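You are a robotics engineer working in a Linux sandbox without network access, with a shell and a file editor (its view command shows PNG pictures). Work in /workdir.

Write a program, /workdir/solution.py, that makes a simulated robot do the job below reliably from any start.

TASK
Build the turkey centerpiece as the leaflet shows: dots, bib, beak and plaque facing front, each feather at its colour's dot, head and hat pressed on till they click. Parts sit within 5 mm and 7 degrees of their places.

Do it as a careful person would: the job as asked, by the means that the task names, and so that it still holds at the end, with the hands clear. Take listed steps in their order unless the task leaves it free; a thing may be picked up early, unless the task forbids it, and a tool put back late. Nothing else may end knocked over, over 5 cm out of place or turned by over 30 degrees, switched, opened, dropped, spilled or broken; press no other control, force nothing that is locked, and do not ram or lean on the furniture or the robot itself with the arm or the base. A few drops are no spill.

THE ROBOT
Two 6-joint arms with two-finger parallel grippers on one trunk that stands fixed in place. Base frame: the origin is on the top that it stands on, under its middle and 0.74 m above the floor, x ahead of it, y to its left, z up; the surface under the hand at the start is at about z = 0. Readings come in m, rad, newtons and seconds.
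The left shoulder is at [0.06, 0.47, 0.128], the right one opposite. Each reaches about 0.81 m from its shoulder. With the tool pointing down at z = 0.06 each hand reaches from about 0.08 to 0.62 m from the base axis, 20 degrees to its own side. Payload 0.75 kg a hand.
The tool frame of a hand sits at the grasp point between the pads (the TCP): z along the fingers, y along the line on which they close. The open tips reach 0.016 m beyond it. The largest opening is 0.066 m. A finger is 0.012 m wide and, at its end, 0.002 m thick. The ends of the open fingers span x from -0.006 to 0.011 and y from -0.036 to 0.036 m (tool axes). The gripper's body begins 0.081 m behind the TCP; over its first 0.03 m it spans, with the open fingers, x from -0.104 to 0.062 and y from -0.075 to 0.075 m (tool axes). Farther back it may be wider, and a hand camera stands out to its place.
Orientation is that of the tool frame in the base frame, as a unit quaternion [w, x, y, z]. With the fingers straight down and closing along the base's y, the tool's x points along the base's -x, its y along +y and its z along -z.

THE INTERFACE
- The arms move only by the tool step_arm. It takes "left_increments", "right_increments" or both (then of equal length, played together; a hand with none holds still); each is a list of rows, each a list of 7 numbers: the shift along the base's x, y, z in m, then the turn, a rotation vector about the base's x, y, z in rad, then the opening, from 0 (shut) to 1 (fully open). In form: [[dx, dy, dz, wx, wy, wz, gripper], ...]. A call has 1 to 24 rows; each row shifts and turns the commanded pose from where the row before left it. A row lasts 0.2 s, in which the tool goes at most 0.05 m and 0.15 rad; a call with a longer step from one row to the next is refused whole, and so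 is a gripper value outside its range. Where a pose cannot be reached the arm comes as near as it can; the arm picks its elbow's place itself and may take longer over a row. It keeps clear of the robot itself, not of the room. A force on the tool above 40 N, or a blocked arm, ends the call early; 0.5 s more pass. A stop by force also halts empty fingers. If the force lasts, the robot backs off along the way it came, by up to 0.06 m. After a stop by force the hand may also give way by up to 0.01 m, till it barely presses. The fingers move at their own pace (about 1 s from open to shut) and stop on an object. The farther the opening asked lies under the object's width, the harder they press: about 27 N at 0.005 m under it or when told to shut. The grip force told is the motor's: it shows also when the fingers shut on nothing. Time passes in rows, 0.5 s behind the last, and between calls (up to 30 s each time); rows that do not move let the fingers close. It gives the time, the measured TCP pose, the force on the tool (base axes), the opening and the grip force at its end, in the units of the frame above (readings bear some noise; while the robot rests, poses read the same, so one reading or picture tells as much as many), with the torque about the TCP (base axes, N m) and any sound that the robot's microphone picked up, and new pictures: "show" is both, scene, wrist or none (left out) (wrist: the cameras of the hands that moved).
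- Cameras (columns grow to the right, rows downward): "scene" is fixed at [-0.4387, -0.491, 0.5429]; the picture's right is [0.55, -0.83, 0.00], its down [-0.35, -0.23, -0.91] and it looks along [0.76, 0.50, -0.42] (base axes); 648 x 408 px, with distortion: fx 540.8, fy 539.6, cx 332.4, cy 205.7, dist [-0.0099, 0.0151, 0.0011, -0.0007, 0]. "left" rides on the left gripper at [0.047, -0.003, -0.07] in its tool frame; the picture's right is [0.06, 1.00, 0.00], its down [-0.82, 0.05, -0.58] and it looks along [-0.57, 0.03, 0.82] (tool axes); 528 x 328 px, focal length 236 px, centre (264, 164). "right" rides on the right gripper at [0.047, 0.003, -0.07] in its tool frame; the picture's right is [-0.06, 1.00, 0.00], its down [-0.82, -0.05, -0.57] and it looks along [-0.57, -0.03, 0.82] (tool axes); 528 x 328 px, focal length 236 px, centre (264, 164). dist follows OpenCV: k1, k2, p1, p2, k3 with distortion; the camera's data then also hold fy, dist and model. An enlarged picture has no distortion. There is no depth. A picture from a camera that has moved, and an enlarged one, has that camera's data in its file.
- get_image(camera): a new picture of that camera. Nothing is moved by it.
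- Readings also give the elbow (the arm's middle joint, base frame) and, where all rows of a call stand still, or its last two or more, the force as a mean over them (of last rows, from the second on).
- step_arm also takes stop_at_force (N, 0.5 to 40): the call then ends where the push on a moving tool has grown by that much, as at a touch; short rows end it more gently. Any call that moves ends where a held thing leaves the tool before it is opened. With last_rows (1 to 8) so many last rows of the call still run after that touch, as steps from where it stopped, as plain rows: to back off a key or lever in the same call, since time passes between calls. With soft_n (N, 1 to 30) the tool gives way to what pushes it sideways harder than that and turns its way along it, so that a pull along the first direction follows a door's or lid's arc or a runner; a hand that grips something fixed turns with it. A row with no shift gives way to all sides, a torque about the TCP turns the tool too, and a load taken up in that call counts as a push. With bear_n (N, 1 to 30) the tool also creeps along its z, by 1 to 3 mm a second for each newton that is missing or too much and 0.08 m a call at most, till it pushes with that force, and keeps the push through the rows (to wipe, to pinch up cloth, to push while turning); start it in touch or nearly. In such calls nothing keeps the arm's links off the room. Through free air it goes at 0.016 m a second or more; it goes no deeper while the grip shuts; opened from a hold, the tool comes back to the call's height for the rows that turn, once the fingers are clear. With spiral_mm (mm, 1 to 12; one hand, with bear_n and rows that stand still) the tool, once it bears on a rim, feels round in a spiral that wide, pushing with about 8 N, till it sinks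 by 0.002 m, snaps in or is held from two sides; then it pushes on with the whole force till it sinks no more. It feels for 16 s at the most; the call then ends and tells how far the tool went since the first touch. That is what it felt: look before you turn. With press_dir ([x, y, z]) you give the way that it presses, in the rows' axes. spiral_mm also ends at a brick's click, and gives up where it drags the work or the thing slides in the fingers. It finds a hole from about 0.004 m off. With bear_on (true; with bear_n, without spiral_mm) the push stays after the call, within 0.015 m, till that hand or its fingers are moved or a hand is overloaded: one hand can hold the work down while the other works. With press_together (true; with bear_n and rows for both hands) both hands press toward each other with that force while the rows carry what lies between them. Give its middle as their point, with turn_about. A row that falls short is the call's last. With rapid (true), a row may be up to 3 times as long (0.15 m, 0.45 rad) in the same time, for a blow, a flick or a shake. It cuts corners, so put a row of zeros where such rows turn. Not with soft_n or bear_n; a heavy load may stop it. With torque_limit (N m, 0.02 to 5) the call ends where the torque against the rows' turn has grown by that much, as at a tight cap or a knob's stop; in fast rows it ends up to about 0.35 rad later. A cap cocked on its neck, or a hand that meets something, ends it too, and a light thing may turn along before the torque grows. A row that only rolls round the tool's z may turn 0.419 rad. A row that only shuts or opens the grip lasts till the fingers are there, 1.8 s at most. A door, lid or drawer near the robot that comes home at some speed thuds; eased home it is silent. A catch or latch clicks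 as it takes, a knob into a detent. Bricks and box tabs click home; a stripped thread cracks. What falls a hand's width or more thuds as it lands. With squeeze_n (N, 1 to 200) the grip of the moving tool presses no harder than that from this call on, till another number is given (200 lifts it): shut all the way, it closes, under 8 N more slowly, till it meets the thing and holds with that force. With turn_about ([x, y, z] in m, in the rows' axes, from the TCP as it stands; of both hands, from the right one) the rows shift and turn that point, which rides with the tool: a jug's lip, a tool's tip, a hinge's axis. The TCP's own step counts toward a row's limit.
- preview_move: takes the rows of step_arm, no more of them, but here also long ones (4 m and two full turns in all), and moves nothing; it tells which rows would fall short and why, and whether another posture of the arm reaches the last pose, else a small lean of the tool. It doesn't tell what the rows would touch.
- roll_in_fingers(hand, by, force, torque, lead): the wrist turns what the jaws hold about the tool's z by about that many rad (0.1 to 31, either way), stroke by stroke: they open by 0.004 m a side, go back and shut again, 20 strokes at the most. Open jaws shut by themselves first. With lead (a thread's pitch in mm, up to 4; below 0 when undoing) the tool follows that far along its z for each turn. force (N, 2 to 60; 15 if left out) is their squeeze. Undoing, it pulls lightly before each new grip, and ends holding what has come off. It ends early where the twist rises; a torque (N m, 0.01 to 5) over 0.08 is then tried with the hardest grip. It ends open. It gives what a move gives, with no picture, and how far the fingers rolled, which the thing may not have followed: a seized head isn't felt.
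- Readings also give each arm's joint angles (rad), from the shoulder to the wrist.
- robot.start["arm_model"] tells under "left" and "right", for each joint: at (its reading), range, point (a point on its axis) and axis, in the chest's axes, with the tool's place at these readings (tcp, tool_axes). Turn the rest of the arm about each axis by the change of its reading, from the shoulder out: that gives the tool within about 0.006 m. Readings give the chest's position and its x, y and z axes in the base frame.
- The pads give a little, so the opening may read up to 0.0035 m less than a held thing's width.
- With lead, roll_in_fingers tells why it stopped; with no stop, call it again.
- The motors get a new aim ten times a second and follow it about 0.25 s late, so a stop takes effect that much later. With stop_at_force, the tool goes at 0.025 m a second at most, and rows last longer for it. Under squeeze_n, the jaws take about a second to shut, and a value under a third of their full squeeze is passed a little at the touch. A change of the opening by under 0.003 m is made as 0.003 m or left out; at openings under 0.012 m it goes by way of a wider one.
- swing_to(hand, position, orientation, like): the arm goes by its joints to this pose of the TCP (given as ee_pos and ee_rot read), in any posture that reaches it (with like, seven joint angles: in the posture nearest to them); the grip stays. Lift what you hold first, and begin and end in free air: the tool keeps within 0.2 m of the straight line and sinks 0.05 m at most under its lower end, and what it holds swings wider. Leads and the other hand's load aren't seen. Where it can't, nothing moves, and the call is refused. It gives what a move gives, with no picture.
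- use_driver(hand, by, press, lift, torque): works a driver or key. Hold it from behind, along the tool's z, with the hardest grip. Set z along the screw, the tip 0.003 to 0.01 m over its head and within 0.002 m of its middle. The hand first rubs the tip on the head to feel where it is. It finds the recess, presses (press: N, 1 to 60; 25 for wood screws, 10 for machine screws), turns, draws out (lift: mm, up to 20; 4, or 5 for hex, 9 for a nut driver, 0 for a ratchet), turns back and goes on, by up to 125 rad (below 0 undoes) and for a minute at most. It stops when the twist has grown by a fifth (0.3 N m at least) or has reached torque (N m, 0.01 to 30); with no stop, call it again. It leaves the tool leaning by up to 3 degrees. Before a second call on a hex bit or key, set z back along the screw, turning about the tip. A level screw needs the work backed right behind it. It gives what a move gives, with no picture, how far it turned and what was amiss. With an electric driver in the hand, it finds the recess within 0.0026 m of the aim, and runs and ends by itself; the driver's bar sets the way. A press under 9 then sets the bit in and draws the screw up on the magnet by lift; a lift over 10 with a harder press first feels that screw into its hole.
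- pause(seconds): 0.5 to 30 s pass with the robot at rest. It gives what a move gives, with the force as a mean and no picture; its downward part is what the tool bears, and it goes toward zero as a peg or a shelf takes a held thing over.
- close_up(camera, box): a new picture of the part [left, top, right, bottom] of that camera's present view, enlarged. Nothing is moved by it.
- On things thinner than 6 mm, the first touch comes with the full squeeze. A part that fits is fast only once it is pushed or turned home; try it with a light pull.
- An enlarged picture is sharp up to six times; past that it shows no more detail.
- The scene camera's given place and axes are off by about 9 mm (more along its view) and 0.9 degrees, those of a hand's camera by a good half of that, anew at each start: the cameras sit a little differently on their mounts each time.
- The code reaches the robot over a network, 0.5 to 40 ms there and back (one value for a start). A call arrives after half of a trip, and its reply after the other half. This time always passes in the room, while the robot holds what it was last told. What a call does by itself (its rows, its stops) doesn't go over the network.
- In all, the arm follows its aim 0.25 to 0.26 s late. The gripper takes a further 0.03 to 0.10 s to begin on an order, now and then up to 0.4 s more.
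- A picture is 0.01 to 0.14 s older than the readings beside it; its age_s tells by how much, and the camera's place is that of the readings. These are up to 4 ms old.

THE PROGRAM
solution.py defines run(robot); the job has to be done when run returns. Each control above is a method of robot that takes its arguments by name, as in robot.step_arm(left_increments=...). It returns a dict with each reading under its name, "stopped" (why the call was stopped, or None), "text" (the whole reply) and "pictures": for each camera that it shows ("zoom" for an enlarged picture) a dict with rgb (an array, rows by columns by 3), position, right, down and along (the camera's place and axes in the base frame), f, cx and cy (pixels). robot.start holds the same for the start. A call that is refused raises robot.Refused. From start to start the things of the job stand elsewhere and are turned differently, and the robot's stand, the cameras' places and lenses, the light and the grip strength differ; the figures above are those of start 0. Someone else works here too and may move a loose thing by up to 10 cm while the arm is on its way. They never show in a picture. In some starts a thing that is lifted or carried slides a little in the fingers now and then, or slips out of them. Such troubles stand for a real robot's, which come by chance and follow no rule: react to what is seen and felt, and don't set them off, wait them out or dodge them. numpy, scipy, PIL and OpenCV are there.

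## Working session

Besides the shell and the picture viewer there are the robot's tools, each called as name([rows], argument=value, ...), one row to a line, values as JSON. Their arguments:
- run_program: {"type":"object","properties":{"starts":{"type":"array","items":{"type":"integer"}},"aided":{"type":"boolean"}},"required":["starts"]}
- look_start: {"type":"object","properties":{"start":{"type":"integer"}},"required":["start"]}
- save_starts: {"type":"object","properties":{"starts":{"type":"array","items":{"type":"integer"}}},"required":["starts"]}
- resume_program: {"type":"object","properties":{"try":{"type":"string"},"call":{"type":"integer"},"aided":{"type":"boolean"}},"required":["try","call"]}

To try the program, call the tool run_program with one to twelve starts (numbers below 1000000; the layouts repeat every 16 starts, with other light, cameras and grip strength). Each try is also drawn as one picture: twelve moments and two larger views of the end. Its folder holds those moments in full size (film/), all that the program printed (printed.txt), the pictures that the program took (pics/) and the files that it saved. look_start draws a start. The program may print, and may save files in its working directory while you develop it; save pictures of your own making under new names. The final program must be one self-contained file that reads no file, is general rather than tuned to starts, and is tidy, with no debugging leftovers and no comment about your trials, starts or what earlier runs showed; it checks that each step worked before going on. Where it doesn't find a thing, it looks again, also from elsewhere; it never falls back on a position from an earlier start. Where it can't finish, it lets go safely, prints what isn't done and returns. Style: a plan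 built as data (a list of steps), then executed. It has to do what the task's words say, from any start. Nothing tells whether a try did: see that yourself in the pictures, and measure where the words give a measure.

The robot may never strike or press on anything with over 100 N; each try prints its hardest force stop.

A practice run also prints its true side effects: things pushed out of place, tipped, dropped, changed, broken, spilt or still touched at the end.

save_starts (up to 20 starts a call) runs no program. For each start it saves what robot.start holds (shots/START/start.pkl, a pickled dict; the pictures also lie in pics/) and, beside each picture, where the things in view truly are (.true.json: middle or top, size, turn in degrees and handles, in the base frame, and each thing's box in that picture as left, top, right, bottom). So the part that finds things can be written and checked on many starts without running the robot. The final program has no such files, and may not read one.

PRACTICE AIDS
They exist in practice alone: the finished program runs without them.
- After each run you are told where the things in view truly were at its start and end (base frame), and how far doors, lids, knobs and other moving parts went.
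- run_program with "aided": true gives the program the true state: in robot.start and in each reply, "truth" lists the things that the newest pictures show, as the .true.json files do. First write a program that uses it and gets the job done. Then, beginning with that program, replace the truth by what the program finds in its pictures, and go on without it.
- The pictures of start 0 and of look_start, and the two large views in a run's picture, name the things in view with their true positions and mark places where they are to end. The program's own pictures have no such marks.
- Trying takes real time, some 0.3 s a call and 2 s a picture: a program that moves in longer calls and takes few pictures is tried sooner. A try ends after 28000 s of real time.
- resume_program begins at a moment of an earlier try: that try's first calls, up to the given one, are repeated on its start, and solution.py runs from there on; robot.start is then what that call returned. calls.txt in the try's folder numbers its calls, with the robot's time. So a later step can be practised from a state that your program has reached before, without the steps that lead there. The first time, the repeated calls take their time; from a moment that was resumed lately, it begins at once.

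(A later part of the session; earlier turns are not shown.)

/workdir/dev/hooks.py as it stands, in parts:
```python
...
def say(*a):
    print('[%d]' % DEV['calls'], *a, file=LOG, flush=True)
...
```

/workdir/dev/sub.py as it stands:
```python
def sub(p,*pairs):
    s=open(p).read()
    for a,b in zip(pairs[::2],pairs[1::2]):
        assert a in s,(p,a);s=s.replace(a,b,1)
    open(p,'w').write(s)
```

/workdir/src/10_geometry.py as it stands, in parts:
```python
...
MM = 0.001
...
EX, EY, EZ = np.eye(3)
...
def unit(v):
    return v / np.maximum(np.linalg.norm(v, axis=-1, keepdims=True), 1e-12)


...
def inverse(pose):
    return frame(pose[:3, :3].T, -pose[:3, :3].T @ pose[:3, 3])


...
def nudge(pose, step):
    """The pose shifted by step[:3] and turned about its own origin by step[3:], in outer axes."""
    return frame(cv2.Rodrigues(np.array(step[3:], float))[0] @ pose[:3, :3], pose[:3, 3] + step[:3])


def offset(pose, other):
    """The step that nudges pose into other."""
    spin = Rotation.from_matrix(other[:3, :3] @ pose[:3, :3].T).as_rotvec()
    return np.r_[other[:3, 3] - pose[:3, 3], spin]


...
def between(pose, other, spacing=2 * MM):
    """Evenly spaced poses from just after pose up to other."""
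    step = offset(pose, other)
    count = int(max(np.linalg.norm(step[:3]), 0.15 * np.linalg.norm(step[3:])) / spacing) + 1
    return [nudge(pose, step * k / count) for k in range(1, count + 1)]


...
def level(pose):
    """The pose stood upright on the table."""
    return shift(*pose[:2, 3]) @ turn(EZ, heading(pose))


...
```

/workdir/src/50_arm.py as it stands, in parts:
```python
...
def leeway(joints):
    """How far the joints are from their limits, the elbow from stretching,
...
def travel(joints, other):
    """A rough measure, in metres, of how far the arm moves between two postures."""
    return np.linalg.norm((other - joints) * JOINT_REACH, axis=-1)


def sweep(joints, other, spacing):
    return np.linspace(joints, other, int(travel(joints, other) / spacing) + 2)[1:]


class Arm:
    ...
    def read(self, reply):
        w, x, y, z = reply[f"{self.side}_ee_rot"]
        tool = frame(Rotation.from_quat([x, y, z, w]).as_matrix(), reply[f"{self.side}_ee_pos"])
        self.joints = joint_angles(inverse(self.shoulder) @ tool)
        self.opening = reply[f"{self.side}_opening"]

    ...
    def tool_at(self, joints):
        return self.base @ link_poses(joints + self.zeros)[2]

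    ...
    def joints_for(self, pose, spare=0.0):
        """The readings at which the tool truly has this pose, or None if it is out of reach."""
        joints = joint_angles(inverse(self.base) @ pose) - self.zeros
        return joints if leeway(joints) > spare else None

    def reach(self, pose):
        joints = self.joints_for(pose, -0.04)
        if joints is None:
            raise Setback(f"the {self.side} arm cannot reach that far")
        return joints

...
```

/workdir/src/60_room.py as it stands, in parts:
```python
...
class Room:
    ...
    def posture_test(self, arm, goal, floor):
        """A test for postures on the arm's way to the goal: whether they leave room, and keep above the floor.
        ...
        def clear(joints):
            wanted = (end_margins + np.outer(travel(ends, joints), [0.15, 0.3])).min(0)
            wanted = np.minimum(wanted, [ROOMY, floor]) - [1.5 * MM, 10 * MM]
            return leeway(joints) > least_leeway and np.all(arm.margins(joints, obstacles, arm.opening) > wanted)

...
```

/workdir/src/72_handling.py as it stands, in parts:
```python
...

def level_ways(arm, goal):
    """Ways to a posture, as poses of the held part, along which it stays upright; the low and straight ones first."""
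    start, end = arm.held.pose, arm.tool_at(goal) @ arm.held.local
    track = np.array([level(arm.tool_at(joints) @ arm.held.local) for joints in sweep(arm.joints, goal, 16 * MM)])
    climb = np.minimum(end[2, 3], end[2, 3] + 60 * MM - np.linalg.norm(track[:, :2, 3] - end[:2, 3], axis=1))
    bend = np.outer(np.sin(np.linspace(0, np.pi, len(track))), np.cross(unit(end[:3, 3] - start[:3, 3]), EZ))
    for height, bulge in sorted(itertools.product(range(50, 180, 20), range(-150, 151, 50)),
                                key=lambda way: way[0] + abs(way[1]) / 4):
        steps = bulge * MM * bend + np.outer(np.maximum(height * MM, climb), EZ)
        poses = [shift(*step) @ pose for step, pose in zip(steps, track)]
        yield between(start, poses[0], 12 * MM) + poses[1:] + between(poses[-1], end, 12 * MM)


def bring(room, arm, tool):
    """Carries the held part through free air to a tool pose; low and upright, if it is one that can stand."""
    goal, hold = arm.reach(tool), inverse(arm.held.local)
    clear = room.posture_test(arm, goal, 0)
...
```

```bash
cd /workdir && cat dev/fake.py; cat dev/full.py; cat dev/hooks.py; cat build.sh; cat dev/fakeall.sh
```

```text
# kinematic stand-in for the robot: catches crashes before a real try
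import pickle,sys,os,json,glob,numpy as np
sys.path.insert(0,'/workdir/dev');import kin0
class Fake:
    class Refused(Exception): pass
    def __init__(s,n):
        s.start=pickle.load(open(f'/workdir/shots/{n}/start.pkl','rb'));s.state=dict(s.start);s.g={}
        s.start['truth']=[t for f in glob.glob(f'/workdir/shots/{n}/pics/*.true.json') for t in json.load(open(f))['things']]
    def step_arm(s,**a):
        s.state["t"]=0
        for h in('left','right'):
            rows=a.get(h+'_increments')
            if rows is None: continue
            assert 0<len(rows)<=24
            R=kin0.qR(s.state[h+'_ee_rot']);p=np.array(s.state[h+'_ee_pos'])
            for r in rows:
                assert np.linalg.norm(r[:3])<=.05 and np.linalg.norm(r[3:6])<=.15 and 0<=r[6]<=1
                p=p+r[:3];R=kin0.Rv(r[3:6])@R
            s.state[h+'_ee_rot']=kin0.Rq(R);s.state[h+'_ee_pos']=list(p);s.state[h+'_opening']=.066*rows[-1][6] or max(0,s.state[h+'_opening']-.017) if rows[-1][6] or s.g.get(h) else s.state[h+'_opening'];s.g[h]=rows[-1][6]
        return dict(s.state,heard='snap' if np.random.rand()<.05 else None)
    def swing_to(s,hand,position,orientation):
        s.state[hand+'_ee_pos']=position;s.state[hand+'_ee_rot']=orientation;return dict(s.state)
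    def get_image(s,camera): return dict(pictures=s.start['pictures'])
    def close_up(s,camera,box):
        assert 0<=box[0]<box[2]<=528 and 0<=box[1]<box[3]<=328,box
        return dict(pictures=dict(zoom=s.start['pictures'][camera]))
if __name__=='__main__':
    D='/tmp/fake/'+sys.argv[1];os.makedirs(D,exist_ok=True);os.chdir(D);G={}
    exec(compile(open('/workdir/solution.py').read(),'solution.py','exec'),G)
    def fit(view,shape,pose,cov,others=(),rounds=4): return G['Fit'](pose,cov*.01,cov*.01,1.)
    G['LOAD_DROOP']=G['LOAD_DROOP']*0;G['fit']=fit;G['Room'].white_balance=lambda s,v:np.ones(3)
    def find(room,t,views): t.put(G['true_pose'](t.name) if t.name in G['DEV']['truth'] else {'holder':G['shift'](.3,.36),'leaflet':G['shift'](.6,.3)@G['turn'](G['EZ'],-1.5)}.get(t.name,G['shift'](.1,-.3)))
    G['find']=find;G['find_feathers']=lambda room,fs:[f.put(G['true_pose'](f.name) if f.name in G['DEV']['truth'] else room.things['holder'].pose@G['shift'](*G['HOLDER_SLOTS'][k],.006),room.things['holder']) for k,f in enumerate(fs)]
    G['face_front']=lambda v,s,p,o,c:(p,False)
    G['run'](Fake(int(sys.argv[1])))
# dev: logging around the real program
DEV['quiet']=1
def t2(n):
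    t=DEV['truth'].get(n)
    return '%s %s y%s t%s'%(n.split()[0],[round(1000*x) for x in t['centre']],t['yaw'],t['tilt']) if t else ''
def mm(e): return np.r_[e[:3]/MM,e[3:]/DEG].round(1)
def logged(owner,name,after=None,before=None):
    f=owner[name] if isinstance(owner,dict) else getattr(owner,name)
    def g(*a,**k):
        if before: say(*before(*a,**k))
        try: r=f(*a,**k)
        except Setback as e:
            if not getattr(e,'said',0): say('!! SETBACK in',name,':',e);e.said=1
            raise
        if after: say(*after(r,*a,**k))
        return r
    owner.__setitem__(name,g) if isinstance(owner,dict) else setattr(owner,name,g)
G_=globals()
logged(G_,'carry_out',before=lambda room,step,*a:('== %s'%step.job,'t %.0f cpu %.0f'%(DEV.get('felt',{}).get('t',0),time.process_time())))
logged(G_,'identify',lambda r,room,t,g:(' identify',t.name,g[:2,3],r,'sup %.2f'%(DEV['views'][-1]['fits'][-1][5] if DEV['views'][-1]['fits'] else -1)))
logged(G_,'take',lambda r,room,arm,t,g:(' took',t.name,arm.side,'lean %.0f op %.1f'%(np.degrees(np.arccos(-g.pose[2,2])),arm.opening/MM)))
logged(G_,'recheck',lambda r,room,arm,t,d:('   recheck sup %.2f'%DEV['views'][-1]['fits'][-1][5],mm(offset(*DEV['views'][-1]['fits'][-1][1:4:2]))))
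logged(G_,'set_down',lambda r,room,arm,p:(' set down',p[:2,3]))
logged(G_,'slide',before=lambda room,t,path:(' slide',len(path),mm(offset(t.pose,path[-1]))[[0,1,5]],'to',path[-1][:2,3]))
logged(G_,'track_plinth',lambda r,room,arm,*a:('   plinth sup %.2f'%DEV['views'][-1]['fits'][-1][5],mm(offset(*DEV['views'][-1]['fits'][-1][1:4:2]))[[0,1,5]]))
logged(G_,'examine',lambda r,room,seat,*a,**k:(' examine',seat.part,mm(seat.miss(room)),t2(seat.part)))
logged(G_,'bear_down',lambda r,room,arm,tool:(' bear',r,arm.side,mm(offset(tool,arm.pose))[:3]))
logged(Step,'do');logged(G_,'free_hands');logged(G_,'put_back',before=lambda room,arm,**k:(' put back',arm.held.name))
for c in(Seating,PegSeating): logged(c,'insert',lambda r,s:(' insert',s.part.kind,'IN' if r else 'OUT',mm(s.seat.miss(s.room)),t2(s.part.name)))
logged(PegSeating,'base_follows',lambda r,s:('   follows',r,t2(s.base.name)))
logged(PegSeating,'line_up',lambda r,s,*a:('   lined',r,(s.miss/MM).round(1),t2(s.part.name),t2(s.base.name)))
_glook=Gauge.look
def glook(g,arm):
    p=g.part.pose;n=g.looks;_glook(g,arm);R=p[:3,:3];e=offset(p,g.part.pose);F=DEV['views'][-1]['fits']
    say('   cmp',arm.side[0],'sup',*['%.2f'%f[5] for f in F],mm(np.r_[e[:3]@R,e[3:]@R]),'' if g.looks>n else 'UNCOUNTED')
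Gauge.look=glook
_dump=dump
def dump():
    try:
        P={'plinth':true_pose('plinth')};T=Room(type('R',(),dict(start=DEV['start']))).things;out=[];bad=0
        for s in SEATS:
            P[s.part]=G=P[s.base]@s.pose;t=DEV['truth'][s.part];d=(np.array(t['centre'])-carry(G,T[s.part].shape.centre))@G[:3,:3]/MM
            lean=abs(COLOURS.index(s.part.split()[0])-3)*20 if 'feather' in s.part else 0
            y=0 if s.part=='hat' else (t['yaw']-heading(G)/DEG+180/s.turns)%(360/s.turns)-180/s.turns
            ok=np.linalg.norm(d)<5 and abs(y)<7 and abs(t['tilt']-lean)<7;bad+=not ok
            out.append('%s%s %.1f/%.0f/%d'%('' if ok else '**',s.part[:3],np.linalg.norm(d),y,t['tilt']-lean))
        say('VERDICT','BAD' if bad else 'OK',*out);print('BAD' if bad else 'OK',*out)
    except KeyError as e: say('no truth',e)
    _dump()
_bring=bring
def bring(room,arm,tool):
    n=len(DEV['moves']);_bring(room,arm,tool);P=[arm.tool_at(q)@arm.held.local for m in DEV['moves'][n:] if m['side']==arm.side for q in m['path']]
    if P and arm.held.kind!='feather': say(' bring',arm.held.kind,'n',len(P),'z %d'%(1000*np.median([p[2,3] for p in P])),'tilt %d'%np.median([np.degrees(np.arccos(min(1,p[2,2]))) for p in P]))


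# ======== dev hooks
import pickle, time
np.set_printoptions(precision=2, suppress=True, linewidth=220)
DEV = dict(views=[], calls=0, truth={}, log=[], t0=time.time())
NAMES = {'turkey plinth':'plinth','tail fan':'fan','turkey body':'body','turkey head':'head','pilgrim hat':'hat','thanks plaque':'plaque','feather holder':'holder','turkey leaflet':'leaflet'}
LOG = open('dev.txt', 'w')
def say(*a):
    print('[%d]' % DEV['calls'], *a, file=LOG, flush=True)
def note_truth(r):
    for t in r.get('truth', []) or []:
        DEV['truth'][NAMES.get(t['name'], t['name'])] = t
class Spy:
    def __init__(s, robot):
        s.r = robot; s.start = DEV["start"] = robot.start; s.Refused = robot.Refused; note_truth(robot.start)
    def __getattr__(s, n):
        f = getattr(s.r, n)
        def call(**a):
            r = f(**a); DEV['calls'] += 1; DEV['last'] = r; note_truth(r)
            if 'left_ft_force' in r: DEV['felt'] = r
            DEV['log'].append((n, a, {k: v for k, v in r.items() if k not in ('pictures', 'text')}))
            return r
        return call
def true_pose(name):
    t = DEV['truth'][name]
    P = shift(*t['centre'][:2], t['foot_top_z'][0]) @ turn(EZ, t['yaw'] * DEG)
    return P @ shift(y=5 * MM) if name == 'head' else P
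_look = Room.look
def look(self, arm, *a, **k):
    v = _look(self, arm, *a, **k)
    v.rec = dict(call=DEV['calls'], side=arm.side, camera=v.camera, gains=arm.gains, f=v.focal, cx=v.picture['cx'], cy=v.picture['cy'], joints=arm.joints,
                 things={n: t.pose for n, t in self.things.items() if t.known}, arms=[(b.opening, [p for _, p in b.parts()]) for b in self.arms], fits=[],
                 truth=DEV['last'].get('truth'), why=DEV.get('why'))
    DEV['views'].append(v.rec)
    return v
Room.look = look
_sight = Room.sight
def sight(self, view, thing, cov, pose=None):
    f = _sight(self, view, thing, cov, pose); p = thing.pose if pose is None else pose
    view.rec['fits'].append((thing.name, p, cov, f.pose, f.cov, f.support, f.noise)); e = offset(p, f.pose)
    if not DEV.get('quiet'): say('   sight', thing.name, view.rec['side'], 'sup %.2f' % f.support, e[:3] / MM, e[3:] / DEG)
    return f
Room.sight = sight
_follow=Arm.follow
def follow(arm,path,touching=False,push=0.):
    q0,sag=arm.joints,arm.sag;h=_follow(arm,path,touching,push)
    DEV.setdefault('moves',[]).append(dict(call=DEV['calls'],side=arm.side,q0=q0,path=path,q=arm.joints,sag=sag,touching=touching,held=arm.held and arm.held.kind));return h
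Arm.follow=follow
def dump():
    pickle.dump(DEV.get('moves'),open('moves.pkl','wb'))
    pickle.dump(DEV['views'], open('views.pkl', 'wb')); pickle.dump((DEV['log'], DEV['truth']), open('log.pkl', 'wb'))
    say('cpu %.0f s, wall %.0f s' % (time.process_time(), time.time() - DEV['t0']))
run2=run
def run(robot):
    try: run2(Spy(robot))
    except Setback as e: say('SETBACK', e); print('SETBACK', e)
    finally: dump()
#!/bin/bash
# build.sh [dev files...]: solution.py = src + optional dev files
cd /workdir; cat src/*.py "$@" > solution.py; python3 -c "import ast;ast.parse(open('solution.py').read())"
#!/bin/bash
# kinematic dry runs of all layouts, summarised
cd /workdir; seq ${1:-0} ${2:-15} | xargs -P2 -I{} sh -c 'python3 dev/fake.py {} > /tmp/fake_{}.out 2>&1'
for s in $(seq ${1:-0} ${2:-15}); do echo "$s: $(grep -h 'slide' /tmp/fake/$s/dev.txt | sed 's/.*slide//' | tr '\n' ';' | cut -c1-90) leans $(grep took /tmp/fake/$s/dev.txt | awk '{for(i=1;i<=NF;i++) if($i=="lean") printf "%s%s ",substr($(i-1),1,1),$(i+1)}') $(tail -1 /tmp/fake/$s/dev.txt)"; grep -hv '^BAD\|^The turkey\|click home' /tmp/fake_$s.out | cut -c1-130 | uniq -c | head -4; done
```

```bash
cd /workdir && cat > dev/whylevel.py <<'EOF'
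_bring2=bring
def bring(room,arm,tool):
    if arm.held.kind!='feather':
        goal,hold=arm.reach(tool),inverse(arm.held.local);clear=room.posture_test(arm,goal,0);out=[]
        for k,poses in enumerate(level_ways(arm,goal)):
            path=[arm.joints_for(p@hold,-0.04) for p in poses];n=len(path)
            bad=[i for i,j in enumerate(path) if j is None]
            if bad: out.append('R%d-%d/%d'%(bad[0],bad[-1],n));continue
            d=abs(np.diff([arm.joints,*path],axis=0)).max(1)
            if d.max()>=.4: out.append('J%d/%d'%(d.argmax(),n));continue
            bad=[i for i,j in enumerate(path) if not clear(j)]
            if bad:
                out.append('C%d-%d/%d(l%.2f)'%(bad[0],bad[-1],n,min(leeway(path[i]) for i in bad)));continue
            out.append('OK');break
        say('WHY',arm.held.kind,' '.join(out[:4]+out[4::6]+out[-1:]))
    _bring2(room,arm,tool)
EOF
./build.sh dev/hooks.py dev/full.py dev/whylevel.py && (seq 0 1; echo 5; echo 10) | xargs -P2 -I{} sh -c 'python3 dev/fake.py {} > /tmp/fake_{}.out 2>&1'; for s in 0 1 5 10; do echo S$s; grep -h 'WHY\|bring' /tmp/fake/$s/dev.txt | cut -c1-300; done
```

```text
S0
[93] WHY fan C16-16/31(l0.55) OK OK
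[95]  bring fan n 31 z 50 tilt 0
[336] WHY body R3-32/38 R3-31/38 R2-32/38 R4-34/40 R5-30/38 R6-36/42 R4-35/40 R9-33/42 R6-41/49 R7-43/52 R7-43/52 R6-45/55 R6-45/55
[339]  bring body n 28 z 183 tilt 45
[372] WHY head OK OK
[374]  bring head n 43 z 56 tilt 0
[442] WHY hat OK OK
[445]  bring hat n 51 z 49 tilt 0
[479] WHY plaque C44-48/51(l0.62) C44-48/51(l0.62) C44-48/51(l0.62) C47-50/53(l0.62) C34-48/51(l0.62) C50-52/55(l0.57) C47-50/53(l0.62) C39-52/55(l0.57) C55-57/61(l0.61) C59-60/64(l0.69) C59-60/64(l0.69) C62-63/67(l0.72) C62-63/67(l0.72)
[482]  bring plaque n 46 z 231 tilt 34
S1
[91] WHY fan C10-13/30(l0.50) C7-10/30(l0.62) C7-13/30(l0.21) C11-26/31(l-0.01) C6-14/30(l0.61) C14-28/33(l-0.04) R8-24/31 C28-28/33(l-0.04) R19-32/39 R31-35/42 R15-35/42 R15-37/45 R14-37/45
[93]  bring fan n 20 z 120 tilt 16
[334] WHY body OK OK
[336]  bring body n 28 z 50 tilt 0
[349] WHY body C14-16/18(l0.38) C14-16/18(l0.38) C14-16/18(l0.38) C15-17/19(l0.34) C14-16/18(l0.38) C17-19/21(l0.26) R6-13/19 C17-19/21(l0.26) R15-16/28 C22-29/31(l-0.02) R13-21/31 R14-23/34 R13-23/34
[351]  bring body n 25 z 153 tilt 19
[386] WHY head R15-40/48 R16-38/48 R13-41/48 R17-42/50 R17-35/48 R18-44/52 R14-45/50 R22-35/52 R19-48/55 R22-49/58 R20-52/58 R20-54/61 R20-54/61
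[389]  bring head n 36 z 205 tilt 48
[454] WHY hat C25-38/54(l0.25) C23-38/54(l0.29) C23-34/54(l-0.00) C27-40/56(l0.19) C24-38/54(l0.35) C32-42/58(l0.21) R17-40/56 C28-39/58(l0.27) R24-37/61 C31-42/63(l-0.01) OK
[457]  bring hat n 63 z 150 tilt 0
[487] WHY plaque C2-26/29(l0.21) C2-26/29(l0.21) C2-26/29(l0.21) C5-28/31(l0.21) C2-26/29(l0.21) C8-29/33(l0.25) C26-28/31(l0.21) R14-19/33 C33-35/39(l0.21) C37-38/42(l0.20) C37-38/42(l0.20) C40-41/45(l0.18) C40-41/45(l0.18)
[490]  bring plaque n 33 z 168 tilt 20
S5
[92] WHY fan C25-28/33(l-0.04) C27-28/33(l-0.04) R9-27/33 R28-29/34 C14-28/33(l-0.04) R27-31/36 R6-29/34 R31-31/36 R11-36/42 R31-39/45 R11-39/45 R11-41/48 R11-41/48
[94]  bring fan n 32 z 186 tilt 27
[334] WHY body C8-23/25(l0.27) C7-23/25(l0.27) C21-23/25(l0.27) C10-25/27(l0.21) C7-23/25(l0.26) C12-27/29(l0.12) C23-25/27(l0.21) R14-20/29 R28-28/36 R27-30/39 R30-30/39 R30-32/42 R30-32/42
[336]  bring body n 35 z 236 tilt 26
[368] WHY head C28-39/51(l-0.03) OK OK
[371]  bring head n 51 z 66 tilt 0
[407] WHY hat OK OK
[410]  bring hat n 54 z 50 tilt 0
[439] WHY plaque C0-21/24(l0.38) C0-21/24(l0.38) C0-21/24(l0.38) C19-23/26(l0.62) C0-21/24(l0.38) C22-25/28(l0.57) C21-23/26(l0.62) C12-25/28(l0.39) C28-30/34(l0.61) C32-33/37(l0.69) C32-33/37(l0.69) C35-36/40(l0.72) C35-36/40(l0.72)
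[441]  bring plaque n 25 z 143 tilt 21
S10
[88] WHY fan C26-29/34(l-0.04) C28-29/34(l-0.04) R8-28/34 R29-30/35 C29-29/34(l-0.04) R27-32/37 R5-30/35 R32-32/37 R9-37/43 R10-40/46 R10-40/46 R9-42/49 R9-42/49
[91]  bring fan n 31 z 121 tilt 17
[332] WHY body C52-55/57(l0.21) C48-55/57(l0.21) C53-55/57(l0.21) C54-57/59(l0.15) C33-55/57(l0.21) C56-59/61(l0.06) C55-57/59(l0.15) C37-59/61(l0.06) R60-60/68 R60-63/71 R60-63/71 R59-65/74 R58-65/74
[334]  bring body n 41 z 197 tilt 26
[367] WHY head OK OK
[369]  bring head n 44 z 50 tilt 0
[436] WHY hat OK OK
[439]  bring hat n 65 z 50 tilt 0
[508] WHY plaque C26-31/34(l0.45) C28-31/34(l0.45) C26-31/34(l0.45) C30-32/35(l0.44) C28-31/34(l0.45) C32-34/37(l0.44) C30-32/35(l0.44) C32-34/37(l0.44) C37-39/43(l0.42) C41-42/46(l0.41) C41-42/46(l0.41) C44-45/49(l0.40) C44-45/49(l0.40)
[510]  bring plaque n 43 z 151 tilt 29
```

```bash
cd /workdir && cat src/10_geometry.py src/64_search.py
```

```text
import itertools
from contextlib import suppress
from dataclasses import dataclass, field, replace
from functools import cached_property, lru_cache

import cv2
import numpy as np
from scipy.optimize import least_squares, linear_sum_assignment
from scipy.spatial import ConvexHull
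from scipy.spatial.distance import cdist
from scipy.spatial.transform import Rotation

MM = 0.001
DEG = np.pi / 180
EX, EY, EZ = np.eye(3)


# ---------------------------------------------------------------- poses (4 x 4 matrices)

def unit(v):
    return v / np.maximum(np.linalg.norm(v, axis=-1, keepdims=True), 1e-12)


def shift(x=0.0, y=0.0, z=0.0):
    pose = np.eye(4)
    pose[:3, 3] = x, y, z
    return pose


def turn(axis, angle):
    pose = np.eye(4)
    pose[:3, :3] = cv2.Rodrigues(np.asarray(axis, float) * angle)[0]
    return pose


def frame(rotation, origin):
    pose = shift(*origin)
    pose[:3, :3] = rotation
    return pose


def inverse(pose):
    return frame(pose[:3, :3].T, -pose[:3, :3].T @ pose[:3, 3])


def carry(pose, points):
    return np.asarray(points) @ pose[:3, :3].T + pose[:3, 3]


def nudge(pose, step):
    """The pose shifted by step[:3] and turned about its own origin by step[3:], in outer axes."""
    return frame(cv2.Rodrigues(np.array(step[3:], float))[0] @ pose[:3, :3], pose[:3, 3] + step[:3])


def offset(pose, other):
    """The step that nudges pose into other."""
    spin = Rotation.from_matrix(other[:3, :3] @ pose[:3, :3].T).as_rotvec()
    return np.r_[other[:3, 3] - pose[:3, 3], spin]


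def apart(pose, other):
    """Distance and angle between two poses."""
    step = offset(pose, other)
    return np.linalg.norm(step[:3]), np.linalg.norm(step[3:])


def between(pose, other, spacing=2 * MM):
    """Evenly spaced poses from just after pose up to other."""
    step = offset(pose, other)
    count = int(max(np.linalg.norm(step[:3]), 0.15 * np.linalg.norm(step[3:])) / spacing) + 1
    return [nudge(pose, step * k / count) for k in range(1, count + 1)]


def pointing(along, across, origin):
    """The pose whose z runs along one direction and whose y lies nearest to another."""
    z = unit(np.asarray(along, float))
    x = unit(np.cross(across, z))
    return frame(np.c_[x, np.cross(z, x), z], origin)


def bearing(azimuth, elevation):
    return np.array([np.cos(azimuth) * np.cos(elevation), np.sin(azimuth) * np.cos(elevation), np.sin(elevation)])


def heading(pose):
    return np.arctan2(pose[1, 0], pose[0, 0])


def level(pose):
    """The pose stood upright on the table."""
    return shift(*pose[:2, 3]) @ turn(EZ, heading(pose))


def spread(place, angle, axes=np.eye(3)):
    """Covariance of a step, from standard deviations along and about the given axes."""
    both = np.kron(np.eye(2), axes)
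    sigma = np.r_[np.broadcast_to(place, 3), np.broadcast_to(angle, 3)]
    return both @ np.diag(sigma ** 2) @ both.T


def lever(arm):
    """Maps a step about one point to the same step about a point that lies arm away from it."""
    matrix = np.eye(6)
    matrix[:3, 3:] = np.cross(np.eye(3), arm).T
    return matrix


# ---------------------------------------------------------------- finding things

TURNS_TO_TRY = {"plinth": 2, "fan": 2, "plaque": 2, "body": 72, "head": 72}


def upright(place, angle):
    """Covariance of the pose of a thing that stands on the table."""
    return spread([place, place, 1 * MM], [0.4 * DEG, 0.4 * DEG, angle])


def paint_map(room, view, thing):
    """For every other pixel: 1 where it looks like the thing, -1 where not, 0 where something known is in the way."""
    tones, coarse = tone(view.colours(pixel_grid(view, 2), 0.8)), pixel_grid(view, 6)
    like = np.max([likeness(tones, solid.paint) for solid in thing.shape.solids if solid.paint != "any"], axis=0)
    like = like / (like + likeness(tones, "table") + 0.2)
    gaps = np.ones((2 * int(30 * thing.shape.radius) + 1,) * 2, np.uint8)
    like = cv2.morphologyEx(like, cv2.MORPH_CLOSE, gaps)
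    if thing.kind == "leaflet":
        printed = cv2.morphologyEx(tones[..., 0], cv2.MORPH_BLACKHAT, np.ones((7, 7), np.uint8)) / 0.15
        like *= cv2.morphologyEx(np.clip(printed - 0.5, 0, 1), cv2.MORPH_CLOSE, gaps)
    depth = trace(view, coarse.reshape(-1, 2), room.standing([thing]) + view.arms)[0].reshape(coarse.shape[:2])
    hidden = cv2.dilate(cv2.resize(np.isfinite(depth).astype(np.uint8), like.shape[::-1]), np.ones((5, 5), np.uint8))
    return np.where(hidden, 0, 2.5 * like - 1)


def covered(view, chart, points):
    """The paint map's values at each row of points, weighted by the area of the picture that each stands for."""
    pixels, depth = view.project(points)
    x, y = np.moveaxis(pixels - pixels.mean(1, keepdims=True), -1, 0)
    area = np.sqrt(np.maximum(x.var(1) * y.var(1) - (x * y).mean(1) ** 2, 0))
    share = np.maximum(depth, 0.1) ** -3
    share *= np.minimum(area, 8000)[:, None] / 100 / share.mean(1, keepdims=True)
    return share * cv2.remap(chart, (pixels / 2 - 0.5).astype(np.float32), None, cv2.INTER_LINEAR)


def spot(room, views, thing, allowed):
    """The pose on the table at which the thing covers most of its own colours in the views, or None.
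    allowed tells which of an array of places come into question. A leaflet is taken to face the robot."""
    shape, maps = thing.shape, [paint_map(room, view, thing) for view in views]

    def scores(trials):
        places = (trials[:, :1] + 1j * trials[:, 1:2]) + np.exp(1j * trials[:, 2:]) * (shape.probes[:, :2] @ [1, 1j])
        points = np.stack(np.broadcast_arrays(places.real, places.imag, shape.probes[:, 2]), -1)
        values = np.hstack([covered(view, chart, points) for view, chart in zip(views, maps)])
        readable = (thing.kind != "leaflet") | (np.sin(trials[:, 2] - np.arctan2(trials[:, 1], trials[:, 0])) < -0.3)
        return np.where(allowed(trials[:, :2]) & readable, values.sum(1) / (abs(values).sum(1) + 10) ** 0.3, -1)

    seeds = np.vstack([view.table_points(pixel_grid(view, 2)[chart > 0.2], shape.centre[2])
                       for view, chart in zip(views, maps)])
    seeds = seeds[allowed(seeds[:, :2])]
    if len(seeds) < 10:
        return None
    for width, count in ((1, 4000), (0.6, 2000), (0.3, 1000), (0.12, 700), (0.05, 500)):
        scatter = np.array([shape.radius / 3, shape.radius / 3, 3 * width]) * width
        trials = seeds[room.random.integers(len(seeds), size=count)] + room.random.normal(size=(count, 3)) * scatter
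        merits = scores(trials)
        seeds = trials[np.argsort(-merits)[:count // 40]]
    return shift(*seeds[0, :2]) @ turn(EZ, seeds[0, 2]) if merits.max() > 2 else None


def survey(room):
    """Whole pictures from above that between them show all of the table; other ones at each call."""
    places = box(range(40, 700, 40), range(-560, 580, 40), (20,))
    wanted, views = np.ones(len(places)), []
    for arm in room.free_arms:
        room.park(arm.partner)
        side = np.sign(arm.shoulder[1, 3])
        postures = [joints for target in box((200, 450), (100 * side, 420 * side), (0,))
                    for joints in room.viewpoints(arm, target, (0.43,), (65, 80))]
        postures = room.clear_postures(arm, room.random.permutation(postures), arm.partner.parts())
        postures = list(itertools.islice(postures, 80))
        shown = np.array([in_sight(view, places, view.arms) / (1 + (cdist(places, [view.camera[:3, 3]])[:, 0] / 0.55) ** 6)
                          for view in (room.bare_view(arm, joints) for joints in postures)])
        for _ in range(4):
            best = (shown @ wanted / (1 + 0.3 * travel(arm.joints, postures))).argmax()
            room.peer(arm, postures[best])
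            views.append(room.look(arm))
            wanted *= 1 - 0.7 * shown[best]
    return views


def go_and_see(room, thing, pose, tried, elevations=(45, 58, 72), frontal=False):
    """Takes a free hand to where its camera shows a thing at this pose well, and returns that arm.
    It shuns the directions in tried, and adds the new one."""
    middle, marks, reach = carry(pose, thing.shape.centre), carry(pose, thing.shape.probes), 0.2 + thing.shape.radius
    flat = thing.kind in ("fan", "plaque", "holder", "feather")
    others, ranked, best = room.standing(room.load_of(thing)), [], (-np.inf,)
    for arm in room.free_arms:
        for joints in room.viewpoints(arm, middle, (reach, reach + 0.06, reach + 0.12), elevations):
            away = (arm.tool_at(joints) @ arm.mount)[:3, 3] - middle
            facing = -unit(away) @ pose[:3, 1]
            merit = (2 * facing if frontal else flat * abs(facing)) - 2 * np.linalg.norm(away) + room.whim()
            merit -= 0.3 * travel(arm.joints, joints) + sum(np.exp(4 * (unit(away) @ way - 1)) for way in tried)
            ranked.append((merit, arm, joints, unit(away)))
    obstacles = {arm: Obstacles(others + [(thing.shape, pose)] + arm.partner.parts(arm.partner.rest)) for arm in room.arms}
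    for merit, arm, joints, way in sorted(ranked, key=lambda entry: -entry[0]):
        if merit > best[0] and arm.is_clear(joints, obstacles[arm], room.floor):
            view = room.bare_view(arm, joints)
            merit -= 2 * np.mean(~in_sight(view, marks, others + view.arms[:3]))
            best = max(best, (merit, arm, joints, way), key=lambda entry: entry[0])
    if len(best) == 1:
        raise Setback(f"no hand can get a view of the {thing.name}")
    _, arm, joints, way = best
    tried.append(way)
    room.park(arm.partner)
    room.peer(arm, joints)
    return arm


def recognise(room, view, thing, guess):
    """The best fit of a standing thing to a whole view, anywhere near the guess; None if nothing there is like it."""
    rough = spot(room, [view], thing, lambda places: cdist(places, [guess[:2, 3]])[:, 0] < 0.13)
    if rough is None:
        return None
    doubt = upright(2 * MM + thing.shape.radius / 12, 8 * DEG)
    doubt += shaky(view, rough, 1 * MM, (0.4 if room.calibrated else 3) * DEG)
    fits = [fit(view, thing.shape, rough @ turn(EZ, angle * DEG), doubt, room.scenery([thing]))
            for angle in ((0, -15, 15, 90) if thing.kind in ("plinth", "holder", "leaflet") else (0,))]
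    return max(fits, key=lambda found: found.support)


def identify(room, thing, guess):
    """Has a close look at where a thing seems to be. Tells whether it is there, and if so puts it down as known."""
    turns, readable = TURNS_TO_TRY.get(thing.kind, 1), thing.kind == "leaflet"
    tried, unsure = [], 0
    while len(tried) < 2 + min(unsure, 3):
        arm = go_and_see(room, thing, guess, tried, frontal=readable)
        found = recognise(room, room.look(arm), thing, guess)
        if found is None:
            return False
        view = room.look(arm, carry(found.pose, thing.shape.points), 20)
        found, sure = room.sight(view, thing, upright(2 * MM, 2 * DEG) + shaky(view, guess, 0, 0.3 * DEG), found.pose), True
        if len(room.load_of(thing)) > 1:
            found.pose = min(found.pose, found.pose @ turn(EZ, np.pi), key=lambda pose: apart(pose, thing.last_seen)[1])
        elif turns > 1:
            pose, sure = face_front(view, thing.shape, found.pose, room.scenery([thing]), turns)
            found = room.sight(view, thing, upright(2 * MM, (10 if turns > 2 else 2) * DEG), pose)
        if sure and found.support > (0.85 if readable else 0.6):
            thing.put(level(found.pose))
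            return True
        if found.support > 0.45:
            guess, unsure = level(found.pose), unsure + 1
    return False


def find(room, thing, views):
    """Finds a thing near where it last was, or else in the views of the whole table, which it renews if need be."""
    if thing.last_seen is not None and identify(room, thing, level(thing.last_seen)):
        return
    refuted = [(9, 9)]
    for _ in range(2):
        views[:] = views or survey(room)
        for _ in range(4):
            guess = spot(room, views, thing, lambda places: on_table(places) & (cdist(places, refuted).min(1) > 0.08))
            if guess is None:
                break
            if identify(room, thing, guess):
                return
            refuted.append(guess[:2, 3])
        views.clear()
    raise Setback(f"the {thing.name} is nowhere to be seen")


def find_feathers(room, feathers):
    """Finds which slot of the holder each of the feathers stands in, and how it leans."""
    holder, tried = room.things["holder"], []
    blade = box((-7, 0, 7), (0,), range(50, 105, 9))
    while feathers:
        if len(tried) == 4:
            holder.forget()
            raise Setback(f"the {feathers[0].name} is not in the holder")
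        arm = go_and_see(room, holder, holder.pose, tried, (50, 60))
        view = room.look(arm, carry(holder.pose, box((-120, 120), (-65, 65), (0, 125))))
        options = []
        for pose in (holder.pose, holder.pose @ turn(EZ, np.pi)):
            slots = [pose @ shift(x, y, 6 * MM) for x, y in HOLDER_SLOTS]
            tones = tone(view.colours(view.project(np.array([carry(slot, blade) for slot in slots]))[0]))
            match = np.array([likeness(tones, feather.shape.solids[0].paint).mean(1) for feather in feathers])
            places = linear_sum_assignment(-match)[1]
            options.append((match[range(len(feathers)), places].sum(), [slots[place] for place in places]))
        for feather, slot in zip(feathers, max(options, key=lambda option: option[0])[1]):
            feather.put(slot, holder)
        for feather in feathers:
            found = room.sight(view, feather, spread([2 * MM, 2 * MM, 1 * MM], 4 * DEG))
            feather.put(found.pose, holder) if found.support > 0.55 else feather.forget()
        feathers = [feather for feather in feathers if not feather.known]


def find_missing(room):
    """Finds all that isn't known, the big things first."""
    views = []
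    for thing in room.things.values():
        if thing.local is None and thing.kind != "feather":
            find(room, thing, views)
        if thing.kind == "holder":
            feathers = [room.things[f"{colour} feather"] for colour in COLOURS]
            find_feathers(room, [feather for feather in feathers if feather.local is None])


def calibrate(room):
    """Learns how each arm's readings err, from looks at its own fingers and at the plinth."""
    plinth, sightings = room.things["plinth"], []
    for arm in room.arms:
        room.rise(arm)
    for arm in room.arms:
        room.park(arm.partner)
        postures = room.viewpoints(arm, np.array([0.3, 0.15 * np.sign(arm.shoulder[1, 3]), 0]), (0.42,), (75,))
        room.go(arm, min(room.clear_postures(arm, postures, arm.partner.parts()), key=lambda q: travel(q, arm.joints)))
        room.look(arm)
        sightings += sight_fingers(room, arm)
    adjust(room, sightings)
    find(room, plinth, [])
    for arm in sorted(room.arms, key=lambda arm: -travel(arm.joints, arm.rest)):
        room.park(arm.partner)
        sight_plinth(room, arm, sightings)
    if np.percentile(abs(adjust(room, sightings)), 90) > 3:
        plinth.forget()
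        raise Setback("the looks at the plinth do not agree")
    room.calibrated = True
```

```bash
cd /workdir && python3 - <<'EOF'
exec(open('/workdir/dev/sub.py').read())
s=open('src/72_handling.py').read()
a=s.index('def level_ways');b=s.index('def bring')
new='''def level_ways(arm, goal):
    """Ways to a posture, as poses of the held part; those that keep it low and upright come first."""
    start, postures = arm.held.pose, sweep(arm.joints, goal, 16 * MM)
    track = np.array([arm.tool_at(joints) @ arm.held.local for joints in postures])
    end, tilts = track[-1], np.array([offset(level(pose), pose)[3:] for pose in track])
    climb = np.minimum(end[2, 3], end[2, 3] + 60 * MM - np.linalg.norm(track[:, :2, 3] - end[:2, 3], axis=1))
    bend = np.outer(np.sin(np.linspace(0, np.pi, len(track))), np.cross(unit(end[:3, 3] - start[:3, 3]), EZ))
    ways = itertools.product(range(50, 180, 20), range(-150, 151, 50), (0, 0.35, 0.7))
    for height, bulge, slant in sorted(ways, key=lambda way: way[0] + abs(way[1]) / 4 + 100 * way[2]):
        shares = np.clip(1.3 - travel(postures, goal) / (100 * MM), slant, 1)
        steps = np.c_[bulge * MM * bend + np.outer(np.maximum(height * MM, climb), EZ), shares[:, None] * tilts]
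        poses = [nudge(level(pose), step) for step, pose in zip(steps, track)]
        yield between(start, poses[0], 12 * MM) + poses[1:] + between(poses[-1], end, 12 * MM)


'''
open('src/72_handling.py','w').write(s[:a]+new+s[b:])
EOF
sed -i "s/out\[:4\]+out\[4::6\]+out\[-1:\]/out[:3]+out[3::25]+out[-1:]/" dev/whylevel.py
./build.sh dev/hooks.py dev/full.py dev/whylevel.py && (seq 0 1; echo 5; echo 10) | xargs -P2 -I{} sh -c 'python3 dev/fake.py {} > /tmp/fake_{}.out 2>&1'; for s in 0 1 5 10; do echo S$s; grep -h 'WHY\|bring' /tmp/fake/$s/dev.txt | cut -c1-220; done
```

```text
S0
[93] WHY fan C16-22/28(l0.53) C19-22/28(l0.64) C14-22/28(l0.26) OK OK
[95]  bring fan n 30 z 70 tilt 0
[345] WHY body R3-28/36 R3-28/36 R2-29/36 R4-30/39 R8-24/36 R6-31/45 R6-40/55 C39-40/42(l0.59) R7-39/55 R7-41/55
[349]  bring body n 52 z 347 tilt 37
[383] WHY head OK OK
[385]  bring head n 43 z 56 tilt 0
[449] WHY hat OK OK
[452]  bring hat n 51 z 49 tilt 0
[486] WHY plaque OK OK
[489]  bring plaque n 48 z 49 tilt 0
S1
[91] WHY fan C10-20/27(l0.42) C7-20/27(l0.57) C7-20/27(l0.18) C11-13/29(l0.47) OK
[93]  bring fan n 29 z 70 tilt 0
[337] WHY body R3-25/32 R3-24/32 R3-26/32 R5-27/36 R8-23/32 OK
[339]  bring body n 32 z 50 tilt 8
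[352] WHY body C9-9/15(l0.54) C9-9/15(l0.45) C9-9/15(l0.43) C14-14/17(l0.48) C9-9/15(l0.54) C20-21/23(l0.47) C30-31/33(l0.47) C17-18/20(l0.47) C30-31/33(l0.47) R13-20/33
[354]  bring body n 25 z 214 tilt 28
[389] WHY head R15-39/48 R16-38/48 R13-40/48 R17-41/50 OK OK
[392]  bring head n 48 z 107 tilt 20
[457] WHY hat C25-38/54(l0.25) C23-38/54(l0.29) C23-34/54(l-0.00) C27-40/56(l0.19) OK
[460]  bring hat n 54 z 50 tilt 9
[530] WHY plaque C2-18/26(l0.56) C2-22/26(l0.39) C2-6/26(l0.63) C5-14/29(l0.53) OK
[532]  bring plaque n 26 z 50 tilt 0
S5
[92] WHY fan C21-24/30(l0.20) C21-24/30(l0.46) R9-21/30 OK OK
[94]  bring fan n 32 z 69 tilt 0
[336] WHY body C8-20/23(l0.66) C7-20/23(l0.51) OK OK
[338]  bring body n 23 z 50 tilt 0
[371] WHY head C28-39/51(l-0.03) OK OK
[374]  bring head n 51 z 66 tilt 0
[413] WHY hat OK OK
[416]  bring hat n 54 z 50 tilt 0
[445] WHY plaque C0-13/21(l0.38) C0-14/21(l0.38) C0-0/21(l0.38) OK OK
[447]  bring plaque n 24 z 69 tilt 0
S10
[88] WHY fan C22-25/31(l0.16) C22-25/31(l0.43) R8-23/31 OK OK
[90]  bring fan n 33 z 69 tilt 0
[332] WHY body OK OK
[335]  bring body n 55 z 49 tilt 0
[368] WHY head OK OK
[370]  bring head n 44 z 49 tilt 0
[438] WHY hat OK OK
[441]  bring hat n 65 z 50 tilt 0
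[475] WHY plaque OK OK
[477]  bring plaque n 31 z 50 tilt 0
```

```bash
cd /workdir && ./build.sh dev/hooks.py dev/full.py && timeout 570 dev/fakeall.sh 0 15 > /tmp/fa.out; for s in $(seq 0 15); do echo "S$s $(grep -h ' bring' /tmp/fake/$s/dev.txt | awk '{printf "%s:%s/%s ",substr($3,1,2),$7,$9}') $(tail -1 /tmp/fake/$s/dev.txt|cut -d, -f1)"; done; grep -v '^[0-9]*:' /tmp/fa.out | head
```

```text
S0 fa:70/0 bo:347/37 he:56/0 ha:49/0 pl:49/0  [566] cpu 44 s
S1 fa:70/0 bo:50/8 bo:214/28 he:107/20 ha:50/9 pl:50/0  [556] cpu 43 s
S2 fa:49/0 bo:147/11 he:96/0 ha:50/0 pl:49/0  [545] cpu 57 s
S3 fa:69/0 bo:153/19 he:50/0 ha:50/0 pl:50/0  [542] cpu 44 s
S4 fa:49/0 fa:50/0 bo:50/0 he:50/0 ha:50/0 pl:50/0  [580] cpu 46 s
S5 fa:69/0 bo:50/0 he:66/0 ha:50/0 pl:69/0  [528] cpu 44 s
S6 fa:69/0 bo:49/0 he:50/0 ha:49/0 pl:49/0  [550] cpu 58 s
S7 fa:69/0 bo:49/0 he:49/0 ha:50/0 pl:50/0  [557] cpu 47 s
S8 fa:70/0 bo:49/0 he:85/0 ha:49/0 pl:70/0  [561] cpu 41 s
S9 fa:69/0 bo:49/0 he:68/0 ha:50/0 pl:50/0  [536] cpu 51 s
S10 fa:69/0 bo:49/0 he:49/0 ha:49/0 pl:49/0  [487] cpu 42 s
S11 fa:70/0 bo:50/0 he:70/0 he:50/0 ha:50/0 pl:49/0  [533] cpu 45 s
S12 fa:49/0 fa:50/0 bo:50/0 he:49/0 ha:49/0 pl:50/0  [568] cpu 44 s
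S13 fa:69/0 bo:49/0 he:50/0 ha:49/0 pl:50/0  [525] cpu 69 s
S14 fa:69/0 bo:50/14 bo:44/0 bo:49/0 he:78/0 ha:50/0 pl:50/0  [584] cpu 49 s
S15 fa:50/0 bo:216/23 he:50/0 ha:49/0 pl:49/0  [535] cpu 66 s
      3 Setback at 'stand the body in the plinth': the left arm cannot reach that far.
```

```bash
cd /workdir && grep -n -A40 'stand the body' /tmp/fake/14/dev.txt | grep -v 'cmp\|recheck' | cut -c1-150 | head -30; ./build.sh dev/hooks.py dev/full.py dev/whylevel.py && sed -i "s/out\[:3\]+out\[3::25\]+out\[-1:\]/out[:1]+out[3::12]+out[-1:]/" dev/whylevel.py && ./build.sh dev/hooks.py dev/full.py dev/whylevel.py && (echo 2; echo 3; echo 15; echo 1) | xargs -P2 -I{} sh -c 'python3 dev/fake.py {} > /tmp/fake_{}.out 2>&1'; for s in 1 2 3 15; do echo S$s; grep -h 'WHY body\|bring body\|took body' /tmp/fake/$s/dev.txt | cut -c1-260; done
```

```text
98:[321] == stand the body in the plinth t 0 cpu 29
101-[330]  took body left lean 20 op 18.2
102-[333]  bring body n 35 z 50 tilt 14
103-[338]  set down [0.48 0.09]
106-[345]  took body left lean 10 op 18.2
107-[346] !! SETBACK in do : the left arm cannot reach that far
108-[348] !! SETBACK in do : the left arm cannot reach that far
109-[350] !! SETBACK in do : the left arm cannot reach that far
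110-[352]  put back body
111-[353]  bring body n 4 z 44 tilt 0
112-[358]  set down [0.48 0.09]
115-[364]  took body left lean 10 op 18.2
116-[367]  bring body n 26 z 49 tilt 0
120-[381]  insert body IN [-1.5 -1.4 -2.  -0.  -0.  -0. ] body [465, 97, 45] y55.0 t0
121-[385]    plinth sup 1.00 [0. 0. 0.]
123-[386]  examine body [-0.  0.  0.  0.  0. -0.] body [465, 97, 45] y55.0 t0
124-[386] == set the head on t 0 cpu 33
127-[396]  took head right lean 20 op 36.0
128-[400]  bring head n 50 z 78 tilt 0
132-[408]    lined True [ 0. -0. 19.] head [347, -186, 21] y-80.0 t0 body [465, 97, 45] y55.0 t0
133-[417]  bear False right [-0.3 -1.9 -8.1]
134-[417]  insert head IN [-1.5 -1.8 -8.2 -0.7  0.8  0.1] head [347, -186, 21] y-80.0 t0
135-[421]    plinth sup 1.00 [0. 0. 0.]
S1
[336]  took body right lean 30 op 18.2
[337] WHY body R3-25/32 R5-27/36 R4-26/32 R5-28/36 OK
[339]  bring body n 32 z 50 tilt 8
[351]  took body right lean 30 op 18.2
[352] WHY body C9-9/15(l0.54) C14-14/17(l0.48) C9-9/15(l0.43) C14-14/17(l0.48) C9-9/15(l0.45) C7-9/15(l-0.03) R5-10/15 R10-17/27 C20-21/23(l0.47) C20-21/23(l0.47) R10-13/23 C27-28/30(l0.47) C30-31/33(l0.47) R13-20/33
[354]  bring body n 25 z 214 tilt 28
S2
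[335]  took body right lean 20 op 18.2
[336] WHY body R9-23/38 R9-26/41 R8-24/38 R8-27/41 C24-30/38(l0.75) R7-25/38 R5-28/38 R9-38/51 C44-45/47(l0.85) C44-45/47(l0.85) R9-32/47 R12-21/54 R10-12/57 R10-41/57
[340]  bring body n 50 z 147 tilt 11
S3
[359]  took body left lean 0 op 18.2
[360] WHY body C0-26/29(l0.29) C0-30/32(l0.21) C0-9/29(l0.51) C0-30/32(l0.21) C0-26/29(l0.34) R11-21/29 R8-24/29 R13-34/42 C0-36/38(l-0.00) C0-36/38(l-0.00) R14-30/38 R34-37/45 R36-40/48 R15-40/48
[362]  bring body n 35 z 153 tilt 19
S15
[341]  took body right lean 10 op 18.2
[342] WHY body C28-29/35(l0.69) C35-35/38(l0.78) C28-29/35(l0.55) C35-35/38(l0.78) C26-29/35(l0.82) C16-29/35(l-0.00) R10-24/35 R14-35/48 C41-42/44(l0.76) C41-42/44(l0.76) R17-28/44 C48-49/51(l0.76) C51-52/54(l0.76) R15-39/54
[344]  bring body n 32 z 216 tilt 23
```

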